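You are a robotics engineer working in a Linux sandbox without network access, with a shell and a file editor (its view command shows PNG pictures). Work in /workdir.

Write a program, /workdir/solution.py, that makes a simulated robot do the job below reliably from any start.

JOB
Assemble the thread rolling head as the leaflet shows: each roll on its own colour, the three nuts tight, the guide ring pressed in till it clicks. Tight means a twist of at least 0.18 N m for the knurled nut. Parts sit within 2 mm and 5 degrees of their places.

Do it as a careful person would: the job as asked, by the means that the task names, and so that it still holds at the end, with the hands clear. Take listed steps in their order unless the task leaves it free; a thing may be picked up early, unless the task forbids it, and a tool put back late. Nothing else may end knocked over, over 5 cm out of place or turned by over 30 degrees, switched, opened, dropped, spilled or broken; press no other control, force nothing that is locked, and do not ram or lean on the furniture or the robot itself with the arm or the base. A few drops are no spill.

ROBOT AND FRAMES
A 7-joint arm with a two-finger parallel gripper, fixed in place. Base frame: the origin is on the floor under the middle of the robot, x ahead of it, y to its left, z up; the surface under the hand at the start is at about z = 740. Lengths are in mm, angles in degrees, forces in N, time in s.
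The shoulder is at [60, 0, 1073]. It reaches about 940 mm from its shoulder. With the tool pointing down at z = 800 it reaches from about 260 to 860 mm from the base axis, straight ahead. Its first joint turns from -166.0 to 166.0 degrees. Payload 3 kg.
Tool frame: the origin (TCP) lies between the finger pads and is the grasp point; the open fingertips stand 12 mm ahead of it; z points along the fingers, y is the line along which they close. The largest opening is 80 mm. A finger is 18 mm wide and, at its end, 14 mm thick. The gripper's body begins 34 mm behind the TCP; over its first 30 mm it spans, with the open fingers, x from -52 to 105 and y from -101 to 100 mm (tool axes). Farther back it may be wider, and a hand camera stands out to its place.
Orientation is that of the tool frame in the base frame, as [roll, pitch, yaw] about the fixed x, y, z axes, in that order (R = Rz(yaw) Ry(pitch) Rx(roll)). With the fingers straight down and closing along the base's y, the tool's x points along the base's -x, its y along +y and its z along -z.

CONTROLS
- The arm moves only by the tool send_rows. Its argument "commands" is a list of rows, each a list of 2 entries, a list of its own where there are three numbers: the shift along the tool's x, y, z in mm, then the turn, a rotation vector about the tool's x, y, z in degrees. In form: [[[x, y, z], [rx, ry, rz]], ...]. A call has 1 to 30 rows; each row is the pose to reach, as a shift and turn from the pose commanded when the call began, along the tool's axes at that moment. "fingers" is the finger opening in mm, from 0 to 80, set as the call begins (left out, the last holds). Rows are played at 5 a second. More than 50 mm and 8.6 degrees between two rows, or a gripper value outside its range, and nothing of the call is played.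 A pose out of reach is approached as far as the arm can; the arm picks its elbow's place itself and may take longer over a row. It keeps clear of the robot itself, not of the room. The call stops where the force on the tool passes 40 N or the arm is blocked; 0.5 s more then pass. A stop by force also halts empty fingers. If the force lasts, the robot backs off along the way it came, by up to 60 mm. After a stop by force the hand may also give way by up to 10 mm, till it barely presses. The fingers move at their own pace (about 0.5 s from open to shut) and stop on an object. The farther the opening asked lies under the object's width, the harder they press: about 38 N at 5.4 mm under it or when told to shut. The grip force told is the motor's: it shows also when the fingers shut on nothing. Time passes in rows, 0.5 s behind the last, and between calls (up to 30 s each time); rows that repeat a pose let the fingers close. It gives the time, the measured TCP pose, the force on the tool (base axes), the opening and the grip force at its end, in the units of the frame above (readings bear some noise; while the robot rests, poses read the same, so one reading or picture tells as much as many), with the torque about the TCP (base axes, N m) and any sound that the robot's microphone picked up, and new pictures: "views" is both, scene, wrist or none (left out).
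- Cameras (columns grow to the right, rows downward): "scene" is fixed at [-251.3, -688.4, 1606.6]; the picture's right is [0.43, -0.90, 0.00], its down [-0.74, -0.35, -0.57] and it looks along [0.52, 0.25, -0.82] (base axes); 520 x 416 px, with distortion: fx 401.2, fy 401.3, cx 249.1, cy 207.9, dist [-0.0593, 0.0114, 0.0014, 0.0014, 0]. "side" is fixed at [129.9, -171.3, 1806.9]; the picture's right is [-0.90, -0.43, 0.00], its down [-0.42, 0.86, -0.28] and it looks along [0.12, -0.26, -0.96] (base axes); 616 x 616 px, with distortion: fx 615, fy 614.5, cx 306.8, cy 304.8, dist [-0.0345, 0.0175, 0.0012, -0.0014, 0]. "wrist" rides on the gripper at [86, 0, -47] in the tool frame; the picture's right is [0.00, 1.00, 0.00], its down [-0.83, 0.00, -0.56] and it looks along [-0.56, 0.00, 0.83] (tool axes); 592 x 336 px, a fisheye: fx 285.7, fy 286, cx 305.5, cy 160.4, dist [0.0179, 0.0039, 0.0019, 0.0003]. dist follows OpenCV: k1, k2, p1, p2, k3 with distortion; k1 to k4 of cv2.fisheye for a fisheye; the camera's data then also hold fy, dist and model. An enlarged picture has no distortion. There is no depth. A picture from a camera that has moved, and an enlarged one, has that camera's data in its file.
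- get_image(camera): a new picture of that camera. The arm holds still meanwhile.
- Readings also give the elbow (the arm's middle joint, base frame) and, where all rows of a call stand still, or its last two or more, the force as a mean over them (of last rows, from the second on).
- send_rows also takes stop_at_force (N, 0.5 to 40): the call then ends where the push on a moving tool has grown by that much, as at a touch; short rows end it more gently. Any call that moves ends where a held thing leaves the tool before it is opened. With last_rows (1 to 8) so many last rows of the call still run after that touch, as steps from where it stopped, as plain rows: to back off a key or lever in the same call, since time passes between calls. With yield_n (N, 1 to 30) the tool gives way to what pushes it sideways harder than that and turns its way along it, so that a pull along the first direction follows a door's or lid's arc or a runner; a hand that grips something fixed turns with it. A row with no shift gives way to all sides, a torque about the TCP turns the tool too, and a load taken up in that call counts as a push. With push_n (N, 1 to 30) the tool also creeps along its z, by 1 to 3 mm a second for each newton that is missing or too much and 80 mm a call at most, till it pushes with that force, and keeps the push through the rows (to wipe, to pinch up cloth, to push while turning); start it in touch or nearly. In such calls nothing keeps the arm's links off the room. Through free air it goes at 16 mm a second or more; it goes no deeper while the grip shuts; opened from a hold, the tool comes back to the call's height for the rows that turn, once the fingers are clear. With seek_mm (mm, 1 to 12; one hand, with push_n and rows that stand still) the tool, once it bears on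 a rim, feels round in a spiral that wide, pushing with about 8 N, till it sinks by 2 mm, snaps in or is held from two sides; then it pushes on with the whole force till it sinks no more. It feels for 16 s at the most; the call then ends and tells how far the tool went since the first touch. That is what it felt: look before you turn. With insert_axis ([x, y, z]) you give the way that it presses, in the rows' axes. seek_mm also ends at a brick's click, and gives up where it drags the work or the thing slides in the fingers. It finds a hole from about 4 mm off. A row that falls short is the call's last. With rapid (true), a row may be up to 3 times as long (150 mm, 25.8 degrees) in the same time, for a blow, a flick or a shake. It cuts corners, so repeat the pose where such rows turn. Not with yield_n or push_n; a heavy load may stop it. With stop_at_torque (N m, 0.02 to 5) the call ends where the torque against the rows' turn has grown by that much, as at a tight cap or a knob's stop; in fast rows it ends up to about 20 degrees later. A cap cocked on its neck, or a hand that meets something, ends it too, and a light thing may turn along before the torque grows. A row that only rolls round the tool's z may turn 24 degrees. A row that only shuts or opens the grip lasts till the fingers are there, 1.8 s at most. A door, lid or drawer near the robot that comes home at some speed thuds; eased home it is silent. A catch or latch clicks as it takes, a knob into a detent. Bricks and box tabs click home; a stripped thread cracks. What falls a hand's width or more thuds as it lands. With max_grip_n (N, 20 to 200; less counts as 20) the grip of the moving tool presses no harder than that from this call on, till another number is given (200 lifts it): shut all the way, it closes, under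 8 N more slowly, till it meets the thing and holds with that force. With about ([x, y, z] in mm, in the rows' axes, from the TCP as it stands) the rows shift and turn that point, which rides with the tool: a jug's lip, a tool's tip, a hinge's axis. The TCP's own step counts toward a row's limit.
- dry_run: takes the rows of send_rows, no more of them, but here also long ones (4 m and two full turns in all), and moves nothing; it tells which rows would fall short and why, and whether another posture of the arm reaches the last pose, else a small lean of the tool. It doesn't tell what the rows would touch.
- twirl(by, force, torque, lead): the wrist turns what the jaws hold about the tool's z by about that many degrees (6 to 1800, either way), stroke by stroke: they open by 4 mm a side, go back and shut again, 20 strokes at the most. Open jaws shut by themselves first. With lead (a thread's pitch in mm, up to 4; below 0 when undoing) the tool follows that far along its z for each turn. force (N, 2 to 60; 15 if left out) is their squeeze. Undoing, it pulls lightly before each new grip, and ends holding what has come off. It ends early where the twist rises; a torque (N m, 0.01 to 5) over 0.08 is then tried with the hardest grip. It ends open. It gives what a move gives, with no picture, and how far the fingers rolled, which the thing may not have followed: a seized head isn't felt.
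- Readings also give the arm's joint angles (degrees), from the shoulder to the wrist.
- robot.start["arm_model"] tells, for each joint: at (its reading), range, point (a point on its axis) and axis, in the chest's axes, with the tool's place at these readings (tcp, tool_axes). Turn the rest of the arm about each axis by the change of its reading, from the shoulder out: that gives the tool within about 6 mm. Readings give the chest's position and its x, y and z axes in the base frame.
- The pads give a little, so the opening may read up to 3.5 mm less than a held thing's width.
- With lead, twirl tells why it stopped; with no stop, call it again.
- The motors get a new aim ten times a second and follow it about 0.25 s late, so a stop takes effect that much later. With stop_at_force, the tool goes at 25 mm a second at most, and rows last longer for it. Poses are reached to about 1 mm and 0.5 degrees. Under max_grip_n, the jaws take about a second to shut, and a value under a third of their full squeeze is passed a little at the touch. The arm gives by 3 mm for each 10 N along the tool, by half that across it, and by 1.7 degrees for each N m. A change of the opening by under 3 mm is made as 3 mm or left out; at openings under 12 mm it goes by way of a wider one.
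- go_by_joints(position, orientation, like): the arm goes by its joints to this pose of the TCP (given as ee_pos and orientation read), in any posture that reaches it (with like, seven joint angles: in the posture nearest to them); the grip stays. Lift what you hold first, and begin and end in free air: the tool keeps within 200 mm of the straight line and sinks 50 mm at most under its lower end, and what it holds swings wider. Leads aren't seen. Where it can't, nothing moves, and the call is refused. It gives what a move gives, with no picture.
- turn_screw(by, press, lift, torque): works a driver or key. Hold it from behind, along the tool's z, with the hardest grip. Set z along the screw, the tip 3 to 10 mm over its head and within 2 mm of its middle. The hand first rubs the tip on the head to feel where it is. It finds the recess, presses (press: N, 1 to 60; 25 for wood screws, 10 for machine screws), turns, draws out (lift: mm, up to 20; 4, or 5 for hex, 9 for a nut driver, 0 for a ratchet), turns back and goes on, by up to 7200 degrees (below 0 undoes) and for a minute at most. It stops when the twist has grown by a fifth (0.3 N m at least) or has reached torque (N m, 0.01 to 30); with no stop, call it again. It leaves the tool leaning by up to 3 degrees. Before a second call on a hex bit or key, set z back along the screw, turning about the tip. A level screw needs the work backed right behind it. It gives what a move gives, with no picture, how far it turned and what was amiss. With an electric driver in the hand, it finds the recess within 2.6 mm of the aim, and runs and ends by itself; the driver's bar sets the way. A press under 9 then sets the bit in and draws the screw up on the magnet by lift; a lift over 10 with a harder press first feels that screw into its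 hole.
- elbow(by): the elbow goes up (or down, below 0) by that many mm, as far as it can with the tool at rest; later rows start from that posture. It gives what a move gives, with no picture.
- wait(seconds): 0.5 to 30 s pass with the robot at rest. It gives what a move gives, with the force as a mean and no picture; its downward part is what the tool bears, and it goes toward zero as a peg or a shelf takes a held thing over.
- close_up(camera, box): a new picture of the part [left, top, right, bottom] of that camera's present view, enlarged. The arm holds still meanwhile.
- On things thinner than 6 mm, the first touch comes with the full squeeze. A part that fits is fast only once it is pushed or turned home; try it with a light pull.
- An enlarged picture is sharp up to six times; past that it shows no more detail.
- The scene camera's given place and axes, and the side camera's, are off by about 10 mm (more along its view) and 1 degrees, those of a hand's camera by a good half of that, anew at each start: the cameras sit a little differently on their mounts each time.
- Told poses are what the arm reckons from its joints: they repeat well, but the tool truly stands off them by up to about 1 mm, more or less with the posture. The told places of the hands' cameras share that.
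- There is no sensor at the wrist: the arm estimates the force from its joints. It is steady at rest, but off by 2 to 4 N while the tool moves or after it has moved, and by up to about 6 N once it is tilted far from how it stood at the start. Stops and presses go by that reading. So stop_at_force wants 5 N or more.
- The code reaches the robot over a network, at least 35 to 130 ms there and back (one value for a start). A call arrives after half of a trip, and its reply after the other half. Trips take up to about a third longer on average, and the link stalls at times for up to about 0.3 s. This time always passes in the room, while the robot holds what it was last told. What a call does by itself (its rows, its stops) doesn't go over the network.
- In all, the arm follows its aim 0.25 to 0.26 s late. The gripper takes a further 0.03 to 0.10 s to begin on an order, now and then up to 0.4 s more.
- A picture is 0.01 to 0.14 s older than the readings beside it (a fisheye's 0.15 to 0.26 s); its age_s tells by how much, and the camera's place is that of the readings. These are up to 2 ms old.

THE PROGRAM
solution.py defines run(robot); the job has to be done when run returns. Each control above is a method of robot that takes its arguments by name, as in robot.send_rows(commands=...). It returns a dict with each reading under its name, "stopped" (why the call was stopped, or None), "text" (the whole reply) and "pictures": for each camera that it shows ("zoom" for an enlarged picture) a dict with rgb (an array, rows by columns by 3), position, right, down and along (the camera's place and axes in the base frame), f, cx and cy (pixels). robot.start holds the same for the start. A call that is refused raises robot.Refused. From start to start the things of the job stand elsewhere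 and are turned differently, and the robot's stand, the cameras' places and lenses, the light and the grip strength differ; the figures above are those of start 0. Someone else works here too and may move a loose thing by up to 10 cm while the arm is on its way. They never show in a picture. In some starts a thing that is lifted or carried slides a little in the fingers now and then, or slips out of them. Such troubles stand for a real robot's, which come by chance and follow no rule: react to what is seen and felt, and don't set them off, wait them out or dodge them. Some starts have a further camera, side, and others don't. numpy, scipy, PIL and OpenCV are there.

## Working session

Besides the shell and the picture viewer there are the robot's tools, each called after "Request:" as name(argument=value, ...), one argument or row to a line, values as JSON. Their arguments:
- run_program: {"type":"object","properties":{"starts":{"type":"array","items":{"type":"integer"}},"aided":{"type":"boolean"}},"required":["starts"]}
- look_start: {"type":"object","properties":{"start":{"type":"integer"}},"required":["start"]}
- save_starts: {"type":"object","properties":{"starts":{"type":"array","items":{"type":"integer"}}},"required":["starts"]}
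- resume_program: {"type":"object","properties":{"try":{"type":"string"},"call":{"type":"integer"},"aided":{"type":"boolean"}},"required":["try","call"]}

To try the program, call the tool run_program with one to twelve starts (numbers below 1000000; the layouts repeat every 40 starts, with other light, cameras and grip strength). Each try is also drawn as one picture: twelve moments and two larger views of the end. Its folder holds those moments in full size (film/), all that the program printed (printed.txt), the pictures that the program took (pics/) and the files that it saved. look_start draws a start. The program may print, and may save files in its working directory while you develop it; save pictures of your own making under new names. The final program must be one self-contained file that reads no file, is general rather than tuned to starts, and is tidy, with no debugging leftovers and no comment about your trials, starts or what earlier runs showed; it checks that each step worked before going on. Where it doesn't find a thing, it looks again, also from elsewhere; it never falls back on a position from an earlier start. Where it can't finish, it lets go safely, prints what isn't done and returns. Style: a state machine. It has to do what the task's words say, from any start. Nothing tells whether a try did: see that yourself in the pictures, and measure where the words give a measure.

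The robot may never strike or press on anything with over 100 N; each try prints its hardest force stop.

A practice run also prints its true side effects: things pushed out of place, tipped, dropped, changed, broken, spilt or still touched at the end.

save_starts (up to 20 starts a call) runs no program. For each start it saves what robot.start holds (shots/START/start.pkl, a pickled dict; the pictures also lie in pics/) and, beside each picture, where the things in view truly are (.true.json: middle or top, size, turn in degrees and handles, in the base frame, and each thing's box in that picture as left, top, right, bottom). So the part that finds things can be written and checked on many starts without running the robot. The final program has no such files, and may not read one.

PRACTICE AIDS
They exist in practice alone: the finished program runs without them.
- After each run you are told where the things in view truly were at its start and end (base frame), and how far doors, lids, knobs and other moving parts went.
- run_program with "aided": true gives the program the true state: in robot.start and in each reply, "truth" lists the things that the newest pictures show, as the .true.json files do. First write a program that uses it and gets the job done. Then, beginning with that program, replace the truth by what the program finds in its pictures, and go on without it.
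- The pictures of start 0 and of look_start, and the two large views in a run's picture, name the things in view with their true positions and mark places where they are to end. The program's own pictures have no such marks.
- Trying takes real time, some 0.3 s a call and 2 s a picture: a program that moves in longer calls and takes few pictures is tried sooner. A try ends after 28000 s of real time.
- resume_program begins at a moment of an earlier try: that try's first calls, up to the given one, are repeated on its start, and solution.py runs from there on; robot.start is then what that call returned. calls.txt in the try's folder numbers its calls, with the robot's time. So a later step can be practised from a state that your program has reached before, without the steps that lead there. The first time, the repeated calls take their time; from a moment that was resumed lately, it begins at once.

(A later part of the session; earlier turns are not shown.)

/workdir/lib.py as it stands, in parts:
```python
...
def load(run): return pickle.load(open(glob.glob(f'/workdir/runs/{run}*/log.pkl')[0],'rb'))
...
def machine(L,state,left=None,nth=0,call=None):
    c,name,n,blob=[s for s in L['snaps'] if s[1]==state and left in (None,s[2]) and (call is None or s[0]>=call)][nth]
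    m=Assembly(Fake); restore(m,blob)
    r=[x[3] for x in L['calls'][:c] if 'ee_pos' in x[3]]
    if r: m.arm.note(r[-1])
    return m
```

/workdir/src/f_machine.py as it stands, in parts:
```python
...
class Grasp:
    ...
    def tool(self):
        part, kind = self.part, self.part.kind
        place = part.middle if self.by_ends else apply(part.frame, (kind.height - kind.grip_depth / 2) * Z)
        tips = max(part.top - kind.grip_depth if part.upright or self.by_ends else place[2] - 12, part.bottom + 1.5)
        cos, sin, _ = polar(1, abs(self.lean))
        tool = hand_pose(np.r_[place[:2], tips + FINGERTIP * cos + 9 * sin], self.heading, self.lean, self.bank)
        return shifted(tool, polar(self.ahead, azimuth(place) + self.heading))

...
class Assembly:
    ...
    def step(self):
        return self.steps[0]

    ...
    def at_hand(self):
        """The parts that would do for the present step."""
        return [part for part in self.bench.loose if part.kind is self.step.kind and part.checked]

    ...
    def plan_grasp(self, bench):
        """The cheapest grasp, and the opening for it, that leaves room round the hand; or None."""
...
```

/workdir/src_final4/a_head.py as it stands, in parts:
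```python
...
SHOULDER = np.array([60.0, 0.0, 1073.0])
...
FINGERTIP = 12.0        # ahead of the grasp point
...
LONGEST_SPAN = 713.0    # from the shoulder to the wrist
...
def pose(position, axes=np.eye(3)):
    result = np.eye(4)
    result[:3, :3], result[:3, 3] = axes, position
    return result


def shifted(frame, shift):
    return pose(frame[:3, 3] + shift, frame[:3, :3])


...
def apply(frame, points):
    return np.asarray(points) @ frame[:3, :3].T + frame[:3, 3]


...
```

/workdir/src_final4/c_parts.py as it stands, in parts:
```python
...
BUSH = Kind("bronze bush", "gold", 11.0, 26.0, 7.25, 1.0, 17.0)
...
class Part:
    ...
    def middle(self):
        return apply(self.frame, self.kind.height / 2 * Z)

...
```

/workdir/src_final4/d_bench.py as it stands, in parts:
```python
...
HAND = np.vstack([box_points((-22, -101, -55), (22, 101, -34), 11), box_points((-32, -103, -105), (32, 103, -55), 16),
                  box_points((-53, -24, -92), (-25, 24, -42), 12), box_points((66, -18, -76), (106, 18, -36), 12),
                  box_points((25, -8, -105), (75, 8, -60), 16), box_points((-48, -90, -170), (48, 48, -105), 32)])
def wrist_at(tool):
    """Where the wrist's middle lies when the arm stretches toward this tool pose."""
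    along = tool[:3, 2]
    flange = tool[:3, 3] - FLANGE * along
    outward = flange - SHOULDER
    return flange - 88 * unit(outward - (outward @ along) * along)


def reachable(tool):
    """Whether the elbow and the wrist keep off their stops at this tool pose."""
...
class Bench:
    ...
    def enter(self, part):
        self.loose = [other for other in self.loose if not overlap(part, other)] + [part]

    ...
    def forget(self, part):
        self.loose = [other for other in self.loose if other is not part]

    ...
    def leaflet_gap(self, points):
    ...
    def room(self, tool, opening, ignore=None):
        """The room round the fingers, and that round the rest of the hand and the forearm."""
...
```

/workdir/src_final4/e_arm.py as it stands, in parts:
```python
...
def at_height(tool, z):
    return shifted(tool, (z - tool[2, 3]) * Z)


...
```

View /workdir/runs/052_start433/film.png

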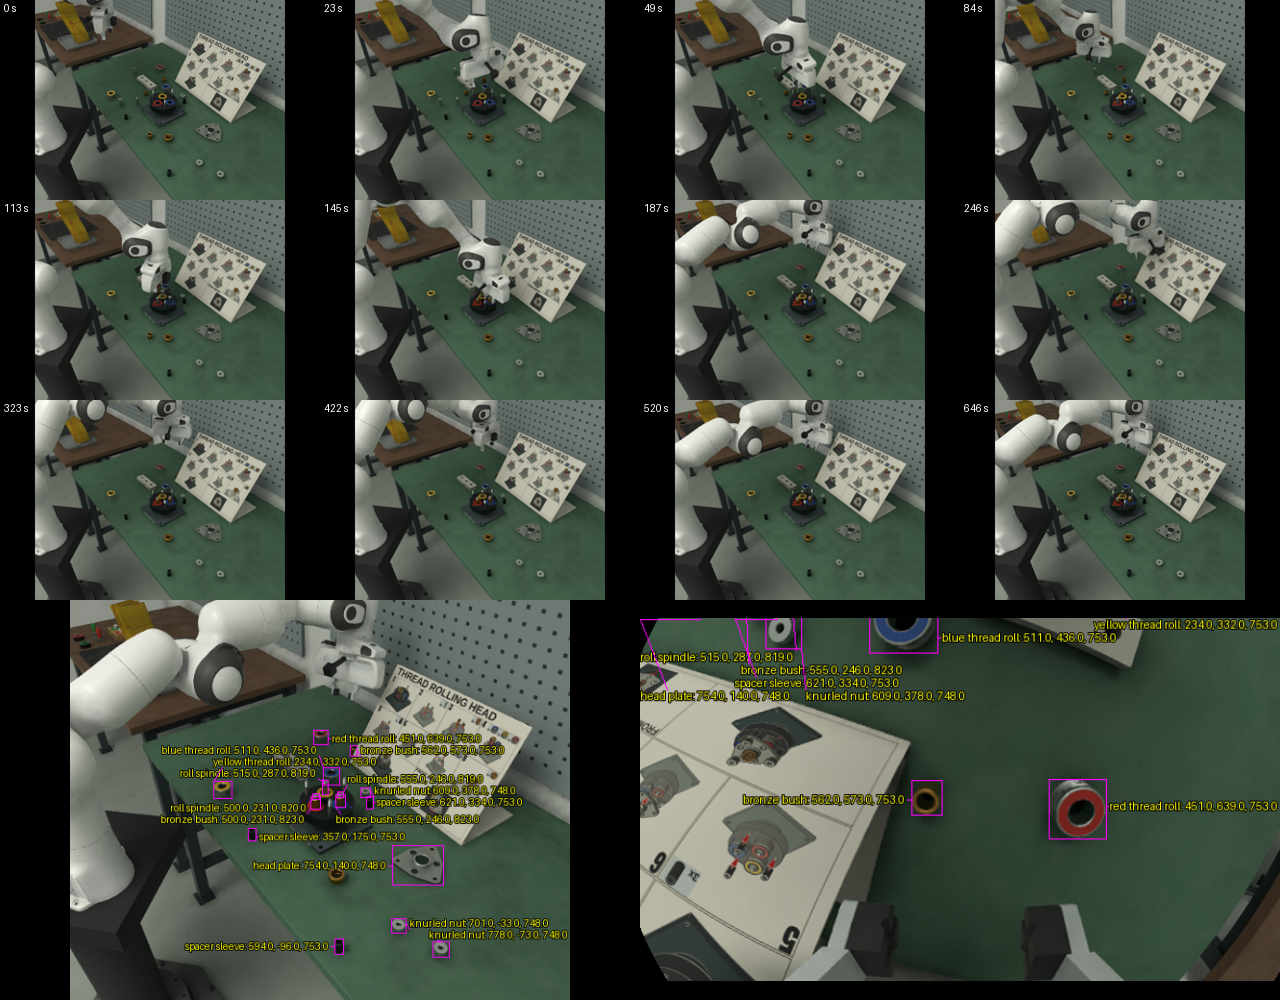

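```bash
cd /workdir && sed -n 95,175p runs/052_start433/calls.txt | cut -c1-220; cat src/d_bench.py
```

```text
95 168.7 s close_up
96 173.3 s send_rows
97 176.7 s send_rows
98 176.7 s close_up
99 186.8 s send_rows
100 187.8 s send_rows
101 189.2 s send_rows
102 190.8 s send_rows
103 193.0 s send_rows
104 194.0 s go_by_joints
105 198.6 s send_rows
106 200.6 s send_rows
107 200.7 s close_up
108 205.6 s send_rows
109 207.6 s send_rows
110 207.6 s close_up
111 212.0 s send_rows
112 212.1 s close_up
113 216.7 s send_rows
114 220.1 s send_rows
115 220.1 s close_up
116 231.2 s send_rows
117 232.2 s send_rows
118 233.2 s send_rows
119 234.7 s send_rows
120 236.9 s send_rows
121 237.8 s go_by_joints
122 239.8 s send_rows
123 240.0 s close_up
124 241.9 s send_rows
125 242.0 s close_up
126 246.4 s send_rows
127 246.4 s close_up
128 251.1 s send_rows
129 254.4 s send_rows
130 254.5 s close_up
131 267.1 s send_rows
132 268.3 s send_rows
133 269.0 s send_rows
134 270.6 s send_rows
135 272.8 s send_rows
136 273.6 s go_by_joints
137 277.8 s send_rows
138 277.8 s close_up
139 282.2 s send_rows
140 282.2 s close_up
141 286.6 s send_rows
142 286.7 s close_up
143 291.3 s send_rows
144 294.6 s send_rows
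145 294.7 s close_up
146 304.4 s send_rows
147 305.4 s send_rows
148 306.4 s send_rows
149 308.0 s send_rows
150 310.2 s send_rows
151 311.2 s go_by_joints
152 315.8 s send_rows
153 317.9 s send_rows
154 318.0 s close_up
155 323.0 s send_rows
156 327.6 s send_rows
157 328.7 s send_rows
158 328.8 s close_up
159 333.1 s send_rows
160 333.2 s close_up
161 337.6 s send_rows
162 337.6 s close_up
163 342.2 s send_rows
164 345.6 s send_rows
165 345.7 s close_up
166 357.4 s send_rows
167 358.3 s send_rows
168 359.4 s send_rows
169 361.0 s send_rows
170 363.2 s send_rows
171 364.0 s go_by_joints
172 366.0 s send_rows
173 366.1 s close_up
174 367.9 s send_rows
175 368.0 s close_up
# ---------------------------------------------------------------- the bench

BASE_HALF, BASE_HEIGHT = 80.0, 13.0
NECK_RADIUS, FACE_THICKNESS = 40.0, 30.0
LEAFLET_WIDTH, LEAFLET_LENGTH, LEAFLET_SLOPE = 420.0, 300.0, 51.0
CLUTTER_HEIGHT = 18.0
HAND = np.vstack([box_points((-22, -101, -55), (22, 101, -34), 11), box_points((-32, -103, -105), (32, 103, -55), 16),
                  box_points((-53, -24, -92), (-25, 24, -42), 12), box_points((66, -18, -76), (106, 18, -36), 12),
                  box_points((25, -8, -105), (75, 8, -60), 16), box_points((-48, -90, -170), (48, 48, -105), 32)])


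def wrist_at(tool):
    """Where the wrist's middle lies when the arm stretches toward this tool pose."""
    along = tool[:3, 2]
    flange = tool[:3, 3] - FLANGE * along
    outward = flange - SHOULDER
    return flange - 88 * unit(outward - (outward @ along) * along)


def reachable(tool):
    """Whether the elbow and the wrist keep off their stops at this tool pose."""
    wrist = wrist_at(tool) - SHOULDER
    span = np.linalg.norm(wrist)
    if not 230 < span < LONGEST_SPAN - 1:
        return False
    at_wrist = np.arccos((span ** 2 + FOREARM ** 2 - UPPER_ARM ** 2) / (2 * span * FOREARM))
    forearm_dip = at_wrist - np.arcsin(wrist[2] / span)
    lean = np.arctan2(tool[:3, 2] @ unit(wrist * [1, 1, 0]), -tool[2, 2])
    return np.degrees(forearm_dip + lean) < 98


def prism_gap(level_gap, points, top):
    rise = points[:, 2] - top
    return np.where((level_gap > 0) & (rise > 0), np.hypot(level_gap, rise), np.maximum(level_gap, rise))


def cylinder_gap(points, centre, radius, top):
    return prism_gap(apart(points, centre) - radius, points, top)


def part_gap(points, part):
    gap = cylinder_gap(points, part.middle, part.spread, part.top)
    if part.kind is PLATE:
        return np.minimum(gap, cylinder_gap(points, part.middle, PLATE_REACH, part.frame[2, 3] + PLATE_THICKNESS))
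    return gap


class Bench:
    """What is known of the bench: the head, the leaflet, the mat, the parts and other clutter."""
    STEP = 2.0

    def __init__(self, body):
        self.body = body
        self.z = body[2, 3] - FACE_HEIGHT
        self.studs = apply(body, polar(STUD_CIRCLE, 60 + 120 * np.arange(3)))
        self.loose, self.fitted, self.clutter = [], [], []
        self.leaflet = None
        self.grid = level_grid(body[:3, 3] - 660, body[:3, 3] + 660, self.z, self.STEP)
        self.bare, self.white, self.table = np.zeros((3, *self.grid.shape[:2]), bool)
        self.clutter_gap = np.full(self.bare.shape, 1e3, np.float32)

    def cells(self, table, points):
        index = np.round((points[..., :2] - self.grid[0, 0, :2]) / self.STEP).astype(int)
        index = np.clip(index, 0, min(table.shape) - 1)
        return table[index[..., 1], index[..., 0]]

    def solids(self):
        """The head with all that is fitted to it, as prisms: the points round each, its bottom and its top."""
        rim, centre = np.arange(0, 360, 15), self.body[:3, 3]
        yield apply(self.body, polar(np.sqrt(2) * BASE_HALF, (45, 135, 225, 315))), self.z, self.z + BASE_HEIGHT
        yield centre + polar(NECK_RADIUS, rim), self.z + BASE_HEIGHT, centre[2]
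        yield centre + polar(FACE_RADIUS, rim), centre[2] - FACE_THICKNESS, centre[2]
        for stud in self.studs:
            yield stud + polar(STUD_RADIUS, rim), stud[2], stud[2] + STUD_LENGTH
        for part in self.fitted:
            yield part.middle + polar(part.kind.radius, rim), max(part.bottom, centre[2]), part.top
            if part.kind is PLATE:
                yield part.outline, part.bottom, part.bottom + PLATE_THICKNESS

    def hide_above(self, view, level):
        """Hides the leaflet, and what stands out of the head over this level; gives the view."""
        for points, bottom, top in self.solids():
            if top > level + 2:
                view.hide(np.vstack([points * [1, 1, 0] + z * Z for z in (max(bottom, level + 2), top)]), 2)
        if self.leaflet:
            place, half = self.leaflet
            sheet = box_points((0, -half, 0), (LEAFLET_LENGTH, half, 0), 20) @ turn(Y, -LEAFLET_SLOPE).T
            view.hide(apply(place, np.vstack([sheet, sheet * [1, 1, 0]])))
        return view

    def ledges(self):
        """The levels on which a part may come to rest on the head, each with places that cover it."""
        kinds = [part.kind for part in self.fitted]
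        if PLATE in kinds:
            upper = [SLEEVE.height + PLATE_THICKNESS]
        else:
            upper = [0, ROLLS[0].height] if ROLLS[0] in kinds else [0]
        base = [(x, y) for x in (-66, -22, 22, 66) for y in (-66, -22, 22, 66) if np.hypot(x, y) > NECK_RADIUS]
        face = [(x, y) for x in (-44, 0, 44) for y in (-44, 0, 44)]
        for height, places in [(BASE_HEIGHT - FACE_HEIGHT, base)] + [(height, face) for height in upper]:
            yield self.body[2, 3] + height, apply(self.body, [(x, y, height) for x, y in places])

    def map_ground(self, view):
        """Enters where the view shows bare mat, and where something pale."""
        self.hide_above(view, self.z - 2)
        looks = materials(view)
        pixels = view.project(self.grid)
        steep = apart(self.grid, view.position) < 1.5 * (view.position[2] - self.z)
        self.bare |= steep & (sample(looks["mat"], pixels) > 0.6)
        self.white |= steep & (sample(looks["steel"], pixels) > 0.6)

    def map_fixtures(self):
        """Finds the table's outline and the leaflet's foot; tells whether the leaflet was seen."""
        mat = patch_areas(ndimage.binary_opening(self.bare, iterations=3)) * self.STEP ** 2 > 3e4
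        if not mat.any():
            return False
        outline = cv2.convexHull(np.argwhere(mat)[:, ::-1].astype(np.int32))
        self.table = cv2.fillConvexPoly(np.zeros(mat.shape, np.uint8), outline, 1) > 0
        solid = ndimage.binary_opening(self.white & ~self.bare, iterations=2)
        border = self.grid[solid & ndimage.binary_dilation(mat, iterations=2)] - self.body[:3, 3]
        best, leaflet = 110, None
        for yaw in bearing(self.body[:3, 0]) + 180 + np.arange(-50, 50, 0.5):
            back, across, _ = (border @ turn(Z, yaw)).T
            counts, edges = np.histogram(back, np.arange(110, 330, 2))
            counts = np.convolve(counts, np.ones(2), "valid")
            if counts.max() > best:
                best, depth = counts.max(), edges[counts.argmax() + 1]
                foot = np.sort(across[abs(back - depth) < 3])
                inside = np.searchsorted(foot, foot + LEAFLET_WIDTH + 4) - np.arange(len(foot))
                ends = foot[inside.argmax()], foot[inside.argmax() + inside.max() - 1]
                middle = self.body[:3, 3] + turn(Z, yaw) @ [depth - 2, np.mean(ends), -FACE_HEIGHT]
                leaflet = pose(middle, turn(Z, yaw)), LEAFLET_WIDTH - min(ends[1] - ends[0], LEAFLET_WIDTH) / 2
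        self.leaflet = leaflet
        return leaflet is not None

    def map_clutter(self):
        """Enters the pale things that are no parts."""
        solid = self.white & ~self.bare & self.table
        for part in self.loose:
            solid &= apart(self.grid, part.middle) > part.kind.extent + 5
        solid = patch_areas(ndimage.binary_opening(solid, iterations=2)) * self.STEP ** 2 > 1500
        labels, count = ndimage.label(solid)
        self.clutter = [self.grid[labels == label] + CLUTTER_HEIGHT * Z for label in range(1, count + 1)]
        if count:
            self.clutter_gap = ndimage.distance_transform_edt(~solid) * self.STEP - self.STEP / 2

    def observe(self, view, lost=None):
        """Brings the list of loose parts up to date with the view, and with guesses at a lost kind of part."""
        self.hide_above(view, self.z - 2)
        looks = materials(view)
        self.loose = [part for part in self.loose
                      if part.lying or sample(looks["mat"], view.project(part.face_points())).mean() < 0.8]
        for part in filter(self.may_stand, sight_parts(view, looks, self.z)):
            rivals = [other for other in self.loose if overlap(part, other)]
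            if all(not other.checked and other.sureness < part.sureness for other in rivals):
                self.enter(part)
        if lost:
            shapes = [part.outline for part in self.loose if part.checked]
            shapes += [np.vstack([top, top - CLUTTER_HEIGHT * Z]) for top in self.clutter]
            known = np.any([view.hidden] + [view.mask(points, 3) for points in shapes], 0)
            self.loose += [guess for guess in sight_strays(lost, view, looks, self.z, known)
                           if self.cells(self.table, guess.middle)
                           and not any(overlap(guess, other) for other in self.loose if other.kind is lost)]

    def enter(self, part):
        self.loose = [other for other in self.loose if not overlap(part, other)] + [part]

    def cleared(self):
        """The bench as it would be with no loose parts on it."""
        bench = copy(self)
        bench.loose = []
        return bench

    def forget(self, part):
        self.loose = [other for other in self.loose if other is not part]

    def admits(self, part, slack):
        """Whether the part could be where it seems to be, without sinking into anything that is known."""
        depths = [self.z - part.bottom, -self.base_gap(part.outline).min(), -self.leaflet_gap(part.outline).min() - 3,
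                  min(self.body[2, 3] - part.bottom, FACE_RADIUS - apart(part.middle, self.body[:3, 3]),
                      part.top - self.body[2, 3] + FACE_THICKNESS)]
        depths += [2 + min(other.top - part.bottom,
                           other.kind.radius + part.kind.radius - apart(part.middle, other.middle))
                   for other in self.loose if other.checked and other.kind is not part.kind]
        depths += [-part_gap(part.outline, other).min()
                   for other in self.fitted if other.kind is not PLATE and other.kind.radius > part.kind.bore]
        return max(depths) < slack

    def may_stand(self, part):
        rim = part.middle * [1, 1, 0] + polar(part.kind.radius - 3, np.arange(0, 360, 45), self.z + 1)
        return self.cells(self.table, rim).all() and min(self.base_gap(rim).min(), self.leaflet_gap(rim).min()) > 0

    def open_places(self, extent, near):
        """Bare places for a part of this extent, away from other things and the table's edge; the nearest first."""
        places = self.grid[::10, ::10].reshape(-1, 3)
        rims = places[:, None] + polar(extent + 25, np.arange(0, 360, 20))
        margin = self.edge_gap(places) - extent
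        good = self.cells(self.bare, rims).all(1) & (self.gap(places + Z) > extent + 30) & (margin > 25)
        cost = (apart(places, near) + 4 * np.maximum(80 - margin, 0)
                + 3 * np.maximum(210 - apart(places, self.body[:3, 3]), 0)
                + 5 * np.maximum(abs(apart(places, SHOULDER) - 590) - 115, 0))
        return places[good][np.argsort(cost[good])]

    def edge_gap(self, points):
        return self.cells(ndimage.distance_transform_edt(self.table), points) * self.STEP

    def leaflet_gap(self, points):
        if self.leaflet is None:
            return np.full(len(points), 1e3)
        place, half = self.leaflet
        back, across, up = apply(np.linalg.inv(place), points).T
        cos, sin, _ = polar(1, LEAFLET_SLOPE)
        along = np.clip(back * cos + up * sin, 0, LEAFLET_LENGTH)
        front = np.where(up * cos > back * sin, np.hypot(back - along * cos, up - along * sin),
                         np.maximum(up - LEAFLET_LENGTH * sin, up * cos - back * sin))
        side = abs(across) - half
        return np.where((front > 0) & (side > 0), np.hypot(front, side), np.maximum(front, side))

    def base_gap(self, points):
        local = abs(apply(np.linalg.inv(self.body), points)[:, :2]) - BASE_HALF
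        return prism_gap(np.linalg.norm(np.maximum(local, 0), axis=1) + np.minimum(local.max(1), 0),
                         points, self.z + BASE_HEIGHT)

    def gap(self, points, ignore=None):
        """Each point's distance from the nearest thing on the bench."""
        gaps = [self.leaflet_gap(points), self.base_gap(points),
                cylinder_gap(points, self.body[:3, 3], FACE_RADIUS, self.body[2, 3]),
                prism_gap(self.cells(self.clutter_gap, points), points, self.z + CLUTTER_HEIGHT)]
        gaps += [cylinder_gap(points, stud, STUD_RADIUS, stud[2] + STUD_LENGTH) for stud in self.studs]
        gaps += [part_gap(points, part) for part in self.loose + self.fitted if part is not ignore]
        return np.min(gaps, 0)

    def height_over(self, tool, opening):
        """How far the hand could sink and still keep clear of the bench's top."""
        fingers = apply(tool, np.vstack(finger_points(opening)))
        return min(fingers[:, 2].min() - 1, apply(tool, HAND)[:, 2].min() - 6) - self.z

    def room(self, tool, opening, ignore=None):
        """The room round the fingers, and that round the rest of the hand and the forearm."""
        wrist = wrist_at(tool)
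        arm = np.vstack([apply(tool, -FLANGE * Z), wrist + np.arange(0, 250, 50)[:, None] * unit(SHOULDER - wrist)])
        return (self.gap(apply(tool, np.vstack(finger_points(opening))), ignore).min(),
                min(self.gap(apply(tool, HAND)).min(), self.gap(arm).min() - 60))
```

```bash
cd /workdir && cat lib.py; cat build.py; cat src/z_dev.py; cat res.py; cat ed.py
```

```text
import pickle,sys,time,json,glob,build
exec(build.src)
np.set_printoptions(suppress=True,linewidth=170,precision=2)
from mont import mont
def overlay(v,kind,frame,size=None,px=450,label=None):
    p,t=facing_edges(kind,frame,v); uv=v.project(apply(frame,p))
    c=(uv.min(0)+uv.max(0))/2 if len(uv) else v.centre; h=size or (int(np.abs(uv-c).max()*1.15+12) if len(uv) else 200)
    k=px/(2*h); M=np.array([[k,0,px/2-k*c[0]],[0,k,px/2-k*c[1]]])
    im=cv2.warpAffine(v.rgb.astype(np.uint8)[...,::-1].copy(),M,(px,px),flags=cv2.INTER_CUBIC)
    for q in uv@M[:,:2].T+M[:,2]: cv2.circle(im,tuple(np.round(q*16).astype(int)),16,(255,0,255),-1,cv2.LINE_AA,4)
    if label: cv2.putText(im,label,(3,14),0,0.42,(0,255,255),1,cv2.LINE_AA)
    return im
def truth(s): return json.load(open(f'shots/{s}/pics/000_scene.true.json'))['things']
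KN={k.name:k for k in KINDS}
def load(run): return pickle.load(open(glob.glob(f'/workdir/runs/{run}*/log.pkl')[0],'rb'))
def view_of(d):
    v=View(dict(rgb=cv2.imdecode(d['png'],1),f=d['f'],cx=d['c'][0],cy=d['c'][1]),d['position'],d['axes'])
    for f in finger_points(d['width']): v.hide(apply(d['tool'],f),4)
    return v
def bgr(v): return v.rgb.astype(np.uint8)[...,::-1].copy()
def dots(im,v,kind,frame,col=(255,0,255)):
    p,t=facing_edges(kind,frame,v)
    for q in v.project(apply(frame,p)): cv2.circle(im,tuple(np.round(q*16).astype(int)),18,col,-1,cv2.LINE_AA,4)
    return im
exec(open('/workdir/src/z_dev.py').read().replace('def run(robot)','def dev_run(robot)').replace('Assembly.report = report',''))
class Fake:
    Refused=Exception
    start=dict(pictures=dict(wrist={}),ee_pos=[0,0,0],orientation=[0,0,0],grip_width=80)
def machine(L,state,left=None,nth=0,call=None):
    c,name,n,blob=[s for s in L['snaps'] if s[1]==state and left in (None,s[2]) and (call is None or s[0]>=call)][nth]
    m=Assembly(Fake); restore(m,blob)
    r=[x[3] for x in L['calls'][:c] if 'ee_pos' in x[3]]
    if r: m.arm.note(r[-1])
    return m
import sys,re
parts=['a_head','b_vision','c_parts','d_bench','e_arm','f_machine']
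src=''.join(open(f'/workdir/src/{p}.py').read() for p in parts)
if __name__=='__main__':
    if sys.argv[1:]==['final']:
        src=''.join(l for l in src.splitlines(True) if not re.match(r'\s*(print\(f?"  |self\.report\()',l))
    else:
        for extra in sys.argv[1:]: src+='\n\n'+open(f'/workdir/src/{extra}.py').read()
    compile(src,'solution.py','exec')
    open('/workdir/solution.py','w').write(src)
import pickle, traceback, base64, zlib, sys, time


class Logged:
    def __init__(self, robot):
        self.robot, self.start, self.Refused = robot, robot.start, robot.Refused
        self.calls = []
        self.state = ''

    def __getattr__(self, name):
        def call(**kw):
            r = getattr(self.robot, name)(**kw)
            self.calls.append((self.state, name, kw, {k: v for k, v in r.items() if k != 'pictures'}))
            if r.get('stopped') and 'stop_at_force' not in kw and 'stop_at_torque' not in kw or 'heard' in r['text']:
                print('  !', len(self.calls), self.state, r.get('ee_pos'), r.get('grip_width'), r.get('stopped'), r.get('heard'))
            return r
        return call


DEV_TEXT = 330
STOP_AT = None
RESUME = None


def snapshot(m):
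    def enc(o):
        if isinstance(o, Part): return ('Part', o.kind.name, o.frame, o.sureness, o.checked)
        if isinstance(o, Step): return ('Step', o.kind.name, o.seat, o.mouth)
        if isinstance(o, Grasp): return ('Grasp', enc(o.part), o.heading, o.lean, o.bank, o.cost, o.by_ends, o.ahead)
        if isinstance(o, list): return [enc(x) for x in o]
        return o
    d = {k: enc(v) for k, v in m.__dict__.items() if k not in ('robot', 'arm', 'bench', 'overviews') and not callable(v)}
    b = m.bench and {k: enc(v) for k, v in m.bench.__dict__.items() if k not in ('grid', 'clutter_gap', 'clutter')}
    return zlib.compress(pickle.dumps((d, b, m.arm.mount, (m.arm.shut, m.arm.clicked))))


def restore(m, blob):
    K = {k.name: k for k in KINDS}
    def dec(o):
        if isinstance(o, tuple) and isinstance(o[0], str) and o[0] == 'Part': return Part(K[o[1]], *o[2:])
        if isinstance(o, tuple) and isinstance(o[0], str) and o[0] == 'Step': return Step(K[o[1]], o[2], o[3])
        if isinstance(o, tuple) and isinstance(o[0], str) and o[0] == 'Grasp': return Grasp(dec(o[1]), *o[2:])
        if isinstance(o, list): return [dec(x) for x in o]
        return o
    d, b, m.arm.mount, (m.arm.shut, m.arm.clicked) = pickle.loads(zlib.decompress(blob))
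    m.__dict__.update({k: dec(v) for k, v in d.items()})
    if b:
        m.bench = Bench(m.body)
        m.bench.__dict__.update({k: dec(v) for k, v in b.items()})
        m.bench.map_clutter()
        for p in m.bench.loose:
            if m.part is not None and p.kind is m.part.kind and np.allclose(p.frame, m.part.frame): m.part = p


def report(self, edges, kind, frame, found, match):
    t = self.arm.tool
    d = t[:3, :3].T @ (found[:3, 3] - frame[:3, 3])
    w = t[:3, :3].T @ Rotation.from_matrix(found[:3, :3] @ frame[:3, :3].T).as_rotvec(degrees=True)
    print(f'  inhand {match:.2f}', d.round(2), w.round(1), 'w', self.arm.width)


Assembly.report = report


def run(robot):
    log = Logged(robot)
    views, snaps = [], []
    if RESUME:
        log.start = dict(robot.get_image(camera='wrist'))
        log.start.update({k: v for k, v in robot.wait(seconds=0.5).items() if k != 'pictures'})
    m = Assembly(log)
    look = m.arm.look
    def logged_look(*a, **k):
        v = look(*a, **k)
        views.append(dict(call=len(log.calls), state=log.state, png=cv2.imencode('.png', v.rgb.astype(np.uint8))[1], f=v.focal, c=v.centre,
                          position=v.position, axes=v.axes, tool=m.arm.tool, width=m.arm.width, held=m.held,
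                          kind=m.part and m.part.kind.name, frame=m.part and m.part.frame, seat=m.steps[0].seat if m.steps else None))
        return v
    m.arm.look = logged_look
    first = 'find_head'
    if RESUME:
        first, blob = RESUME
        restore(m, base64.b85decode(blob))
    out = open('dev.txt', 'w'); real = sys.stdout; sys.stdout = out
    names = [n for n in STATES if hasattr(Assembly, n)]
    def wrapped(name):
        f = getattr(Assembly, name)
        def g():
            log.state = name
            snaps.append((len(log.calls), name, len(m.steps), snapshot(m)))
            if name in LOUD: print(f'{name} c{len(log.calls)} t{m.arm.reply["time_s"]:.0f}', m.steps[0].kind.name if m.steps else '', flush=True)
            if STOP_AT and STOP_AT(name, m): raise SystemExit
            return f(m)
        g.__name__ = name
        return g
    for n in names: setattr(m, n, wrapped(n))
    if RESUME: m.find_head = getattr(m, first)
    try:
        m.run()
    except SystemExit:
        pass
    except Exception:
        traceback.print_exc(file=sys.stdout, limit=-3)
    print('END', 'steps left', len(m.steps))
    sys.stdout = real; out.close()
    print(open('dev.txt').read().split('\n')[-2])
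    pickle.dump(dict(calls=log.calls, views=views, snaps=snaps, truth=robot.start.get('truth'), drops=globals().get('_rng', {}).get('log')), open('log.pkl', 'wb'))


STATES = 'find_head calibrate survey choose search make_room draw_near approach grip relay carry align insert withdraw tighten press check resume_nut finish recover give_up'.split()
LOUD = ('make_room', 'survey', 'choose', 'relay', 'search', 'recover', 'finish')
"""res.py RUN state steps_left [nth] [extra...]: builds solution.py to resume there; prints the call number"""
import sys,pickle,glob,base64,build
run,state,left=sys.argv[1:4]; rest=sys.argv[4:]
nth=int(rest.pop(0)) if rest and rest[0].lstrip('-').isdigit() else 0
f=glob.glob(f'/workdir/runs/{run}*/log.pkl')[0]
L=pickle.load(open(f,'rb'))
c,name,n,blob=[s for s in L['snaps'] if s[1]==state and s[2]==int(left)][nth]
src=build.src+'\n\n'+open('src/z_dev.py').read()+f'\nRESUME = ({name!r}, {base64.b85encode(blob)!r})\n'
for e in rest: src+='\n\n'+open(f'src/{e}.py').read()
open('solution.py','w').write(src)
print(f.split('/')[-2],'call',c+L.get('base',0))
def sub(f,a,b):
    f={'a':'src/a_head.py','b':'src/b_vision.py','c':'src/c_parts.py','d':'src/d_bench.py','e':'src/e_arm.py','f':'src/f_machine.py','z':'src/z_dev.py'}.get(f,f)
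    s=open(f).read(); assert s.count(a)==1,(f,a,s.count(a))
    open(f,'w').write(s.replace(a,b))
```

```bash
cd /workdir && cat > src/z_stop.py <<'EOF'
STOP_AT = lambda name, m: name == 'recover' and m.setbacks >= 4
EOF
python3 build.py z_dev z_stop && tail -3 solution.py
```

```text
STOP_AT = lambda name, m: name == 'recover' and m.setbacks >= 4
```

Request:
run_program(
  starts=[433],
)

```text
start 433: the program ran to its end; ended at 868 s after 472 calls; force stops 0; side effects: none; picture: runs/053_start433/film.png
truly, at the start (base frame, mm): roll spindle middle [309.0, 566.0, 763.0], turned -22.0 degrees; bronze bush middle [490.0, 74.0, 753.0], turned 160.0 degrees; red thread roll middle [451.0, 639.0, 753.0], turned -50.0 degrees; spacer sleeve middle [594.0, -96.0, 753.0], turned 108.0 degrees; roll spindle middle [387.0, 285.0, 763.0], turned 116.0 degrees; bronze bush middle [415.0, 372.0, 753.0], turned 131.0 degrees; yellow thread roll middle [234.0, 332.0, 753.0], turned -41.0 degrees; spacer sleeve middle [621.0, 334.0, 753.0], turned 141.0 degrees; roll spindle middle [306.0, 265.0, 763.0], turned -103.0 degrees; bronze bush middle [493.0, 512.0, 753.0], turned -47.0 degrees; blue thread roll middle [511.0, 436.0, 753.0], turned -53.0 degrees; spacer sleeve middle [357.0, 175.0, 753.0], turned 91.0 degrees; head plate middle [754.0, 140.0, 748.0], turned -148.0 degrees; knurled nut middle [778.0, -73.0, 748.0], turned 86.0 degrees; knurled nut middle [701.0, -33.0, 748.0], turned -142.0 degrees; knurled nut middle [609.0, 378.0, 748.0], turned 50.0 degrees
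truly, at the end (base frame, mm): roll spindle middle [515.0, 287.0, 819.0], turned -56.0 degrees; bronze bush middle [555.0, 246.0, 823.0], turned -162.0 degrees; red thread roll middle [500.0, 232.0, 823.0], turned -26.0 degrees; spacer sleeve middle [474.0, 268.0, 823.0], turned 83.0 degrees; roll spindle middle [500.0, 231.0, 819.0], turned 141.0 degrees; bronze bush middle [500.0, 232.0, 823.0], turned 126.0 degrees; yellow thread roll middle [515.0, 287.0, 823.0], turned -41.0 degrees; spacer sleeve middle [537.0, 205.0, 823.0], turned -177.0 degrees; roll spindle middle [555.0, 246.0, 819.0], turned -123.0 degrees; bronze bush middle [515.0, 287.0, 823.0], turned -72.0 degrees; blue thread roll middle [555.0, 247.0, 823.0], turned -93.0 degrees; spacer sleeve middle [560.0, 291.0, 823.0], turned 86.0 degrees; head plate middle [526.0, 247.0, 845.0], turned -165.0 degrees; knurled nut middle [473.0, 268.0, 852.0], turned 63.0 degrees; knurled nut middle [560.0, 291.0, 852.0], turned -141.0 degrees; knurled nut middle [537.0, 204.0, 852.0], turned 58.0 degrees
END steps left 0
```

```bash
cd /workdir && python3 build.py final && cmp solution.py final_4.py; sed -n 1,70p runs/053_start433/dev.txt | cut -c1-200
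```

```text
  calibration 5 0.65 [523.3 254.6 809.6]
survey c13 t23 roll spindle
  survey 0 True 17
choose c21 t35 roll spindle
  grasp -20 0 0 30.0
  near 0.60 [ 0.  -0.1] 0
  convey 124 124
  inhand 0.76 [-0.06 -0.2  -0.  ] [0. 0. 0.] w 13.2
  left 0.1 [-2.5, -1.5, 4.9] short 0
  check 0.84 [ 0.5 -0.5 -0.2]
choose c34 t57 roll spindle
  grasp 20 0 0 30.0
  near 0.58 [ 1.3 -0.5] 0
  convey 518 249
  inhand 0.58 [-0.64 -0.24  0.  ] [0. 0. 0.] w 13.2
  left -0.2 [-1.6, 1.2, 1.9] short 0
  check 0.80 [ 0.5 -0.5 -0.1]
choose c47 t79 roll spindle
  grasp 20 0 0 30.0
  near 0.60 [-0.1  1.3] 0
  convey 347 347
  inhand 0.66 [ 0.37 -0.2   0.  ] [0. 0. 0.] w 12.9
  left -0.0 [-0.4, -1.8, 3.4] short 0
  check 0.77 [-0.4  0.3 -0. ]
choose c60 t101 bronze bush
  grasp -60 0 0 38.0
  near 0.77 [0.2 0.7] 0
  convey 287 165
  inhand 0.73 [-0.2 -0.3 -0. ] [0. 0. 0.] w 21.3
  left 0.0 [0.5, -0.7, 1.8] short 0
  check 0.73 [0.1 0.2 1.4]
choose c72 t125 bronze bush
  grasp 20 0 0 38.0
  near 0.11 [ 4.4 -2.5] 0
approach: the bronze bush is not where it was
recover c74 t129 bronze bush
search c75 t131 bronze bush
  locate (0.79, [470.0, 143.0, 753.0], 0)
choose c91 t165 bronze bush
  grasp 40 16 0 38.0
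  near 0.74 [-0.   0.1] 0
relay c97 t178 bronze bush
  set down 16 [563.  15. 763.] 40
  skim 20 174
  grasp 20 0 0 38.0
  near 0.80 [ 1.2 -0.6] 0
  convey 232 232
  inhand 0.69 [ 0.06 -0.31  0.  ] [0. 0. 0.] w 21.0
  left -0.2 [-1.1, -0.5, 4.0] short 0
  check 0.74 [ 0.3  0.1 -0.5]
choose c115 t212 bronze bush
  grasp 20 0 0 38.0
  near 0.73 [-0.2  0.9] 0
  convey 226 226
  inhand 0.72 [-0.38 -0.35  0.  ] [0. 0. 0.] w 21.3
  left -0.1 [-1.9, -0.3, 2.8] short 0
  check 0.77 [ 0.2 -0.2  0.1]
choose c128 t235 red thread roll
  grasp 20 0 0 61.0
  near 0.85 [-0.3  0.7] 0
  convey 552 410
  inhand 0.76 [-0.07 -0.4  -0.  ] [0. 0. 0.] w 44.2
  left 0.1 [-0.1, -0.5, 4.9] short 0
  check 0.77 [0.2 0.  0.6]
choose c142 t262 blue thread roll
  grasp 20 0 0 61.0
  near 0.83 [-0.3  0.2] 0
  convey 343 195
  inhand 0.71 [ 0.43 -0.4  -0.  ] [0. 0. 0.] w 44.8
  left 0.2 [-1.3, -0.5, 3.3] short 0
```

```bash
cd /workdir && cat > t433.py <<'EOF'
from lib import *
L=load('053_start433')
m=machine(L,'choose',call=115)
print(m.step.kind.name,[ (p.kind.name,p.middle.round()) for p in m.bench.loose if p.kind is BUSH])
p=m.at_hand()[0]; m.bench.forget(p)
p=Part(BUSH,pose(np.r_[562,573,m.bench.z]),checked=True); m.bench.enter(p); m.part=p
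print(m.bench.leaflet, m.bench.leaflet_gap(p.outline).min())
for n in range(3):
    m.doubts=[p.middle]*n
    plan=m.plan_grasp(m.bench)
    if not plan: print('none'); continue
    g,o=plan; print(g.heading,g.lean,g.bank,o,g.tool[:3,3], m.bench.room(g.tool,o,p))
    goal=at_height(g.tool,g.part.top+FINGERTIP+40)
    for rise in range(0,400,20):
        t=shifted(g.tool,rise*Z); print('  ',rise,round(t[2,3]),reachable(t),round(np.linalg.norm(wrist_at(t)-SHOULDER)),round(m.bench.leaflet_gap(apply(t,HAND)).min()))
print(LONGEST_SPAN)
EOF
python3 t433.py; sed -n 1,60p src/a_head.py
```

```text
bronze bush [('bronze bush', array([493., 511., 753.]))]
(array([[  0.73,  -0.69,   0.  , 700.43],
       [  0.69,   0.73,   0.  , 372.87],
       [  0.  ,   0.  ,   1.  , 739.64],
       [  0.  ,   0.  ,   0.  ,   1.  ]]), np.float64(211.30663706668435)) 18.340122735149635
80 -30 0 38.0 [562.   573.   763.54] (np.float64(12.896164197856365), np.float64(15.423450985107987))
   0 764 True 709 15
   20 784 True 706 19
   40 804 True 704 19
   60 824 True 702 19
   80 844 True 700 19
   100 864 True 700 19
   120 884 True 699 21
   140 904 True 700 29
   160 924 True 701 40
   180 944 True 702 51
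   200 964 True 704 63
   220 984 True 707 74
   240 1004 True 710 87
   260 1024 False 713 101
   280 1044 False 717 117
   300 1064 False 722 133
   320 1084 False 727 149
   340 1104 False 733 167
   360 1124 False 739 185
   380 1144 False 746 204
80 -30 0 38.0 [562.   573.   763.54] (np.float64(12.896164197856365), np.float64(15.423450985107987))
   0 764 True 709 15
   20 784 True 706 19
   40 804 True 704 19
   60 824 True 702 19
   80 844 True 700 19
   100 864 True 700 19
   120 884 True 699 21
   140 904 True 700 29
   160 924 True 701 40
   180 944 True 702 51
   200 964 True 704 63
   220 984 True 707 74
   240 1004 True 710 87
   260 1024 False 713 101
   280 1044 False 717 117
   300 1064 False 722 133
   320 1084 False 727 149
   340 1104 False 733 167
   360 1124 False 739 185
   380 1144 False 746 204
80 -30 0 38.0 [562.   573.   763.54] (np.float64(12.896164197856365), np.float64(15.423450985107987))
   0 764 True 709 15
   20 784 True 706 19
   40 804 True 704 19
   60 824 True 702 19
   80 844 True 700 19
   100 864 True 700 19
   120 884 True 699 21
   140 904 True 700 29
   160 924 True 701 40
   180 944 True 702 51
   200 964 True 704 63
   220 984 True 707 74
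   240 1004 True 710 87
   260 1024 False 713 101
   280 1044 False 717 117
   300 1064 False 722 133
   320 1084 False 727 149
   340 1104 False 733 167
   360 1124 False 739 185
   380 1144 False 746 204
713.0
"""Assembles the thread rolling head in the order of its leaflet.

The hand camera is calibrated on the head's coloured seats, the bench is surveyed, and then each
part is found, gripped, measured in the fingers, set in its place and checked there.
Lengths are in mm, angles in degrees, forces in N; poses are 4 x 4 matrices in the base frame.
"""
from contextlib import suppress
from copy import copy, deepcopy
from dataclasses import dataclass, replace
from functools import cache, cached_property
from itertools import chain, islice, product

import cv2
import numpy as np
from scipy import ndimage
from scipy.optimize import differential_evolution, least_squares
from scipy.spatial.transform import Rotation

X, Y, Z = np.eye(3)

# The robot.
SHOULDER = np.array([60.0, 0.0, 1073.0])
CAMERA_AT = np.array([86.0, 0.0, -47.5])
CAMERA_AXES = np.array([[0.0, 1.0, 0.0], [-0.827, 0.0, -0.562], [-0.562, 0.0, 0.827]]).T
FINGERTIP = 12.0        # ahead of the grasp point
FLANGE = 207.0          # behind it
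UPPER_ARM, FOREARM = 327.0, 393.0
LONGEST_SPAN = 713.0    # from the shoulder to the wrist

# The head's body: heights are above the bench, radii from its axis.
BENCH_Z = 740.0
FACE_HEIGHT = 70.0
FACE_RADIUS = 66.0
SEAT_CIRCLE = 33.0
STUD_CIRCLE = 52.0
STUD_LENGTH = 45.0
STUD_RADIUS = 4.0
SEAT_DEPTH = 14.0
PAINT_RADII = (12.0, 20.0)
COLOURS = ("red", "blue", "yellow")


# ---------------------------------------------------------------- geometry

def turn(axis, degrees):
    return Rotation.from_rotvec(np.radians(degrees) * np.asarray(axis, float)).as_matrix()


def pose(position, axes=np.eye(3)):
    result = np.eye(4)
    result[:3, :3], result[:3, 3] = axes, position
    return result


def shifted(frame, shift):
    return pose(frame[:3, 3] + shift, frame[:3, :3])


def swung(frame, spin, pivot):
    return pose(pivot + spin @ (frame[:3, 3] - pivot), spin @ frame[:3, :3])
```

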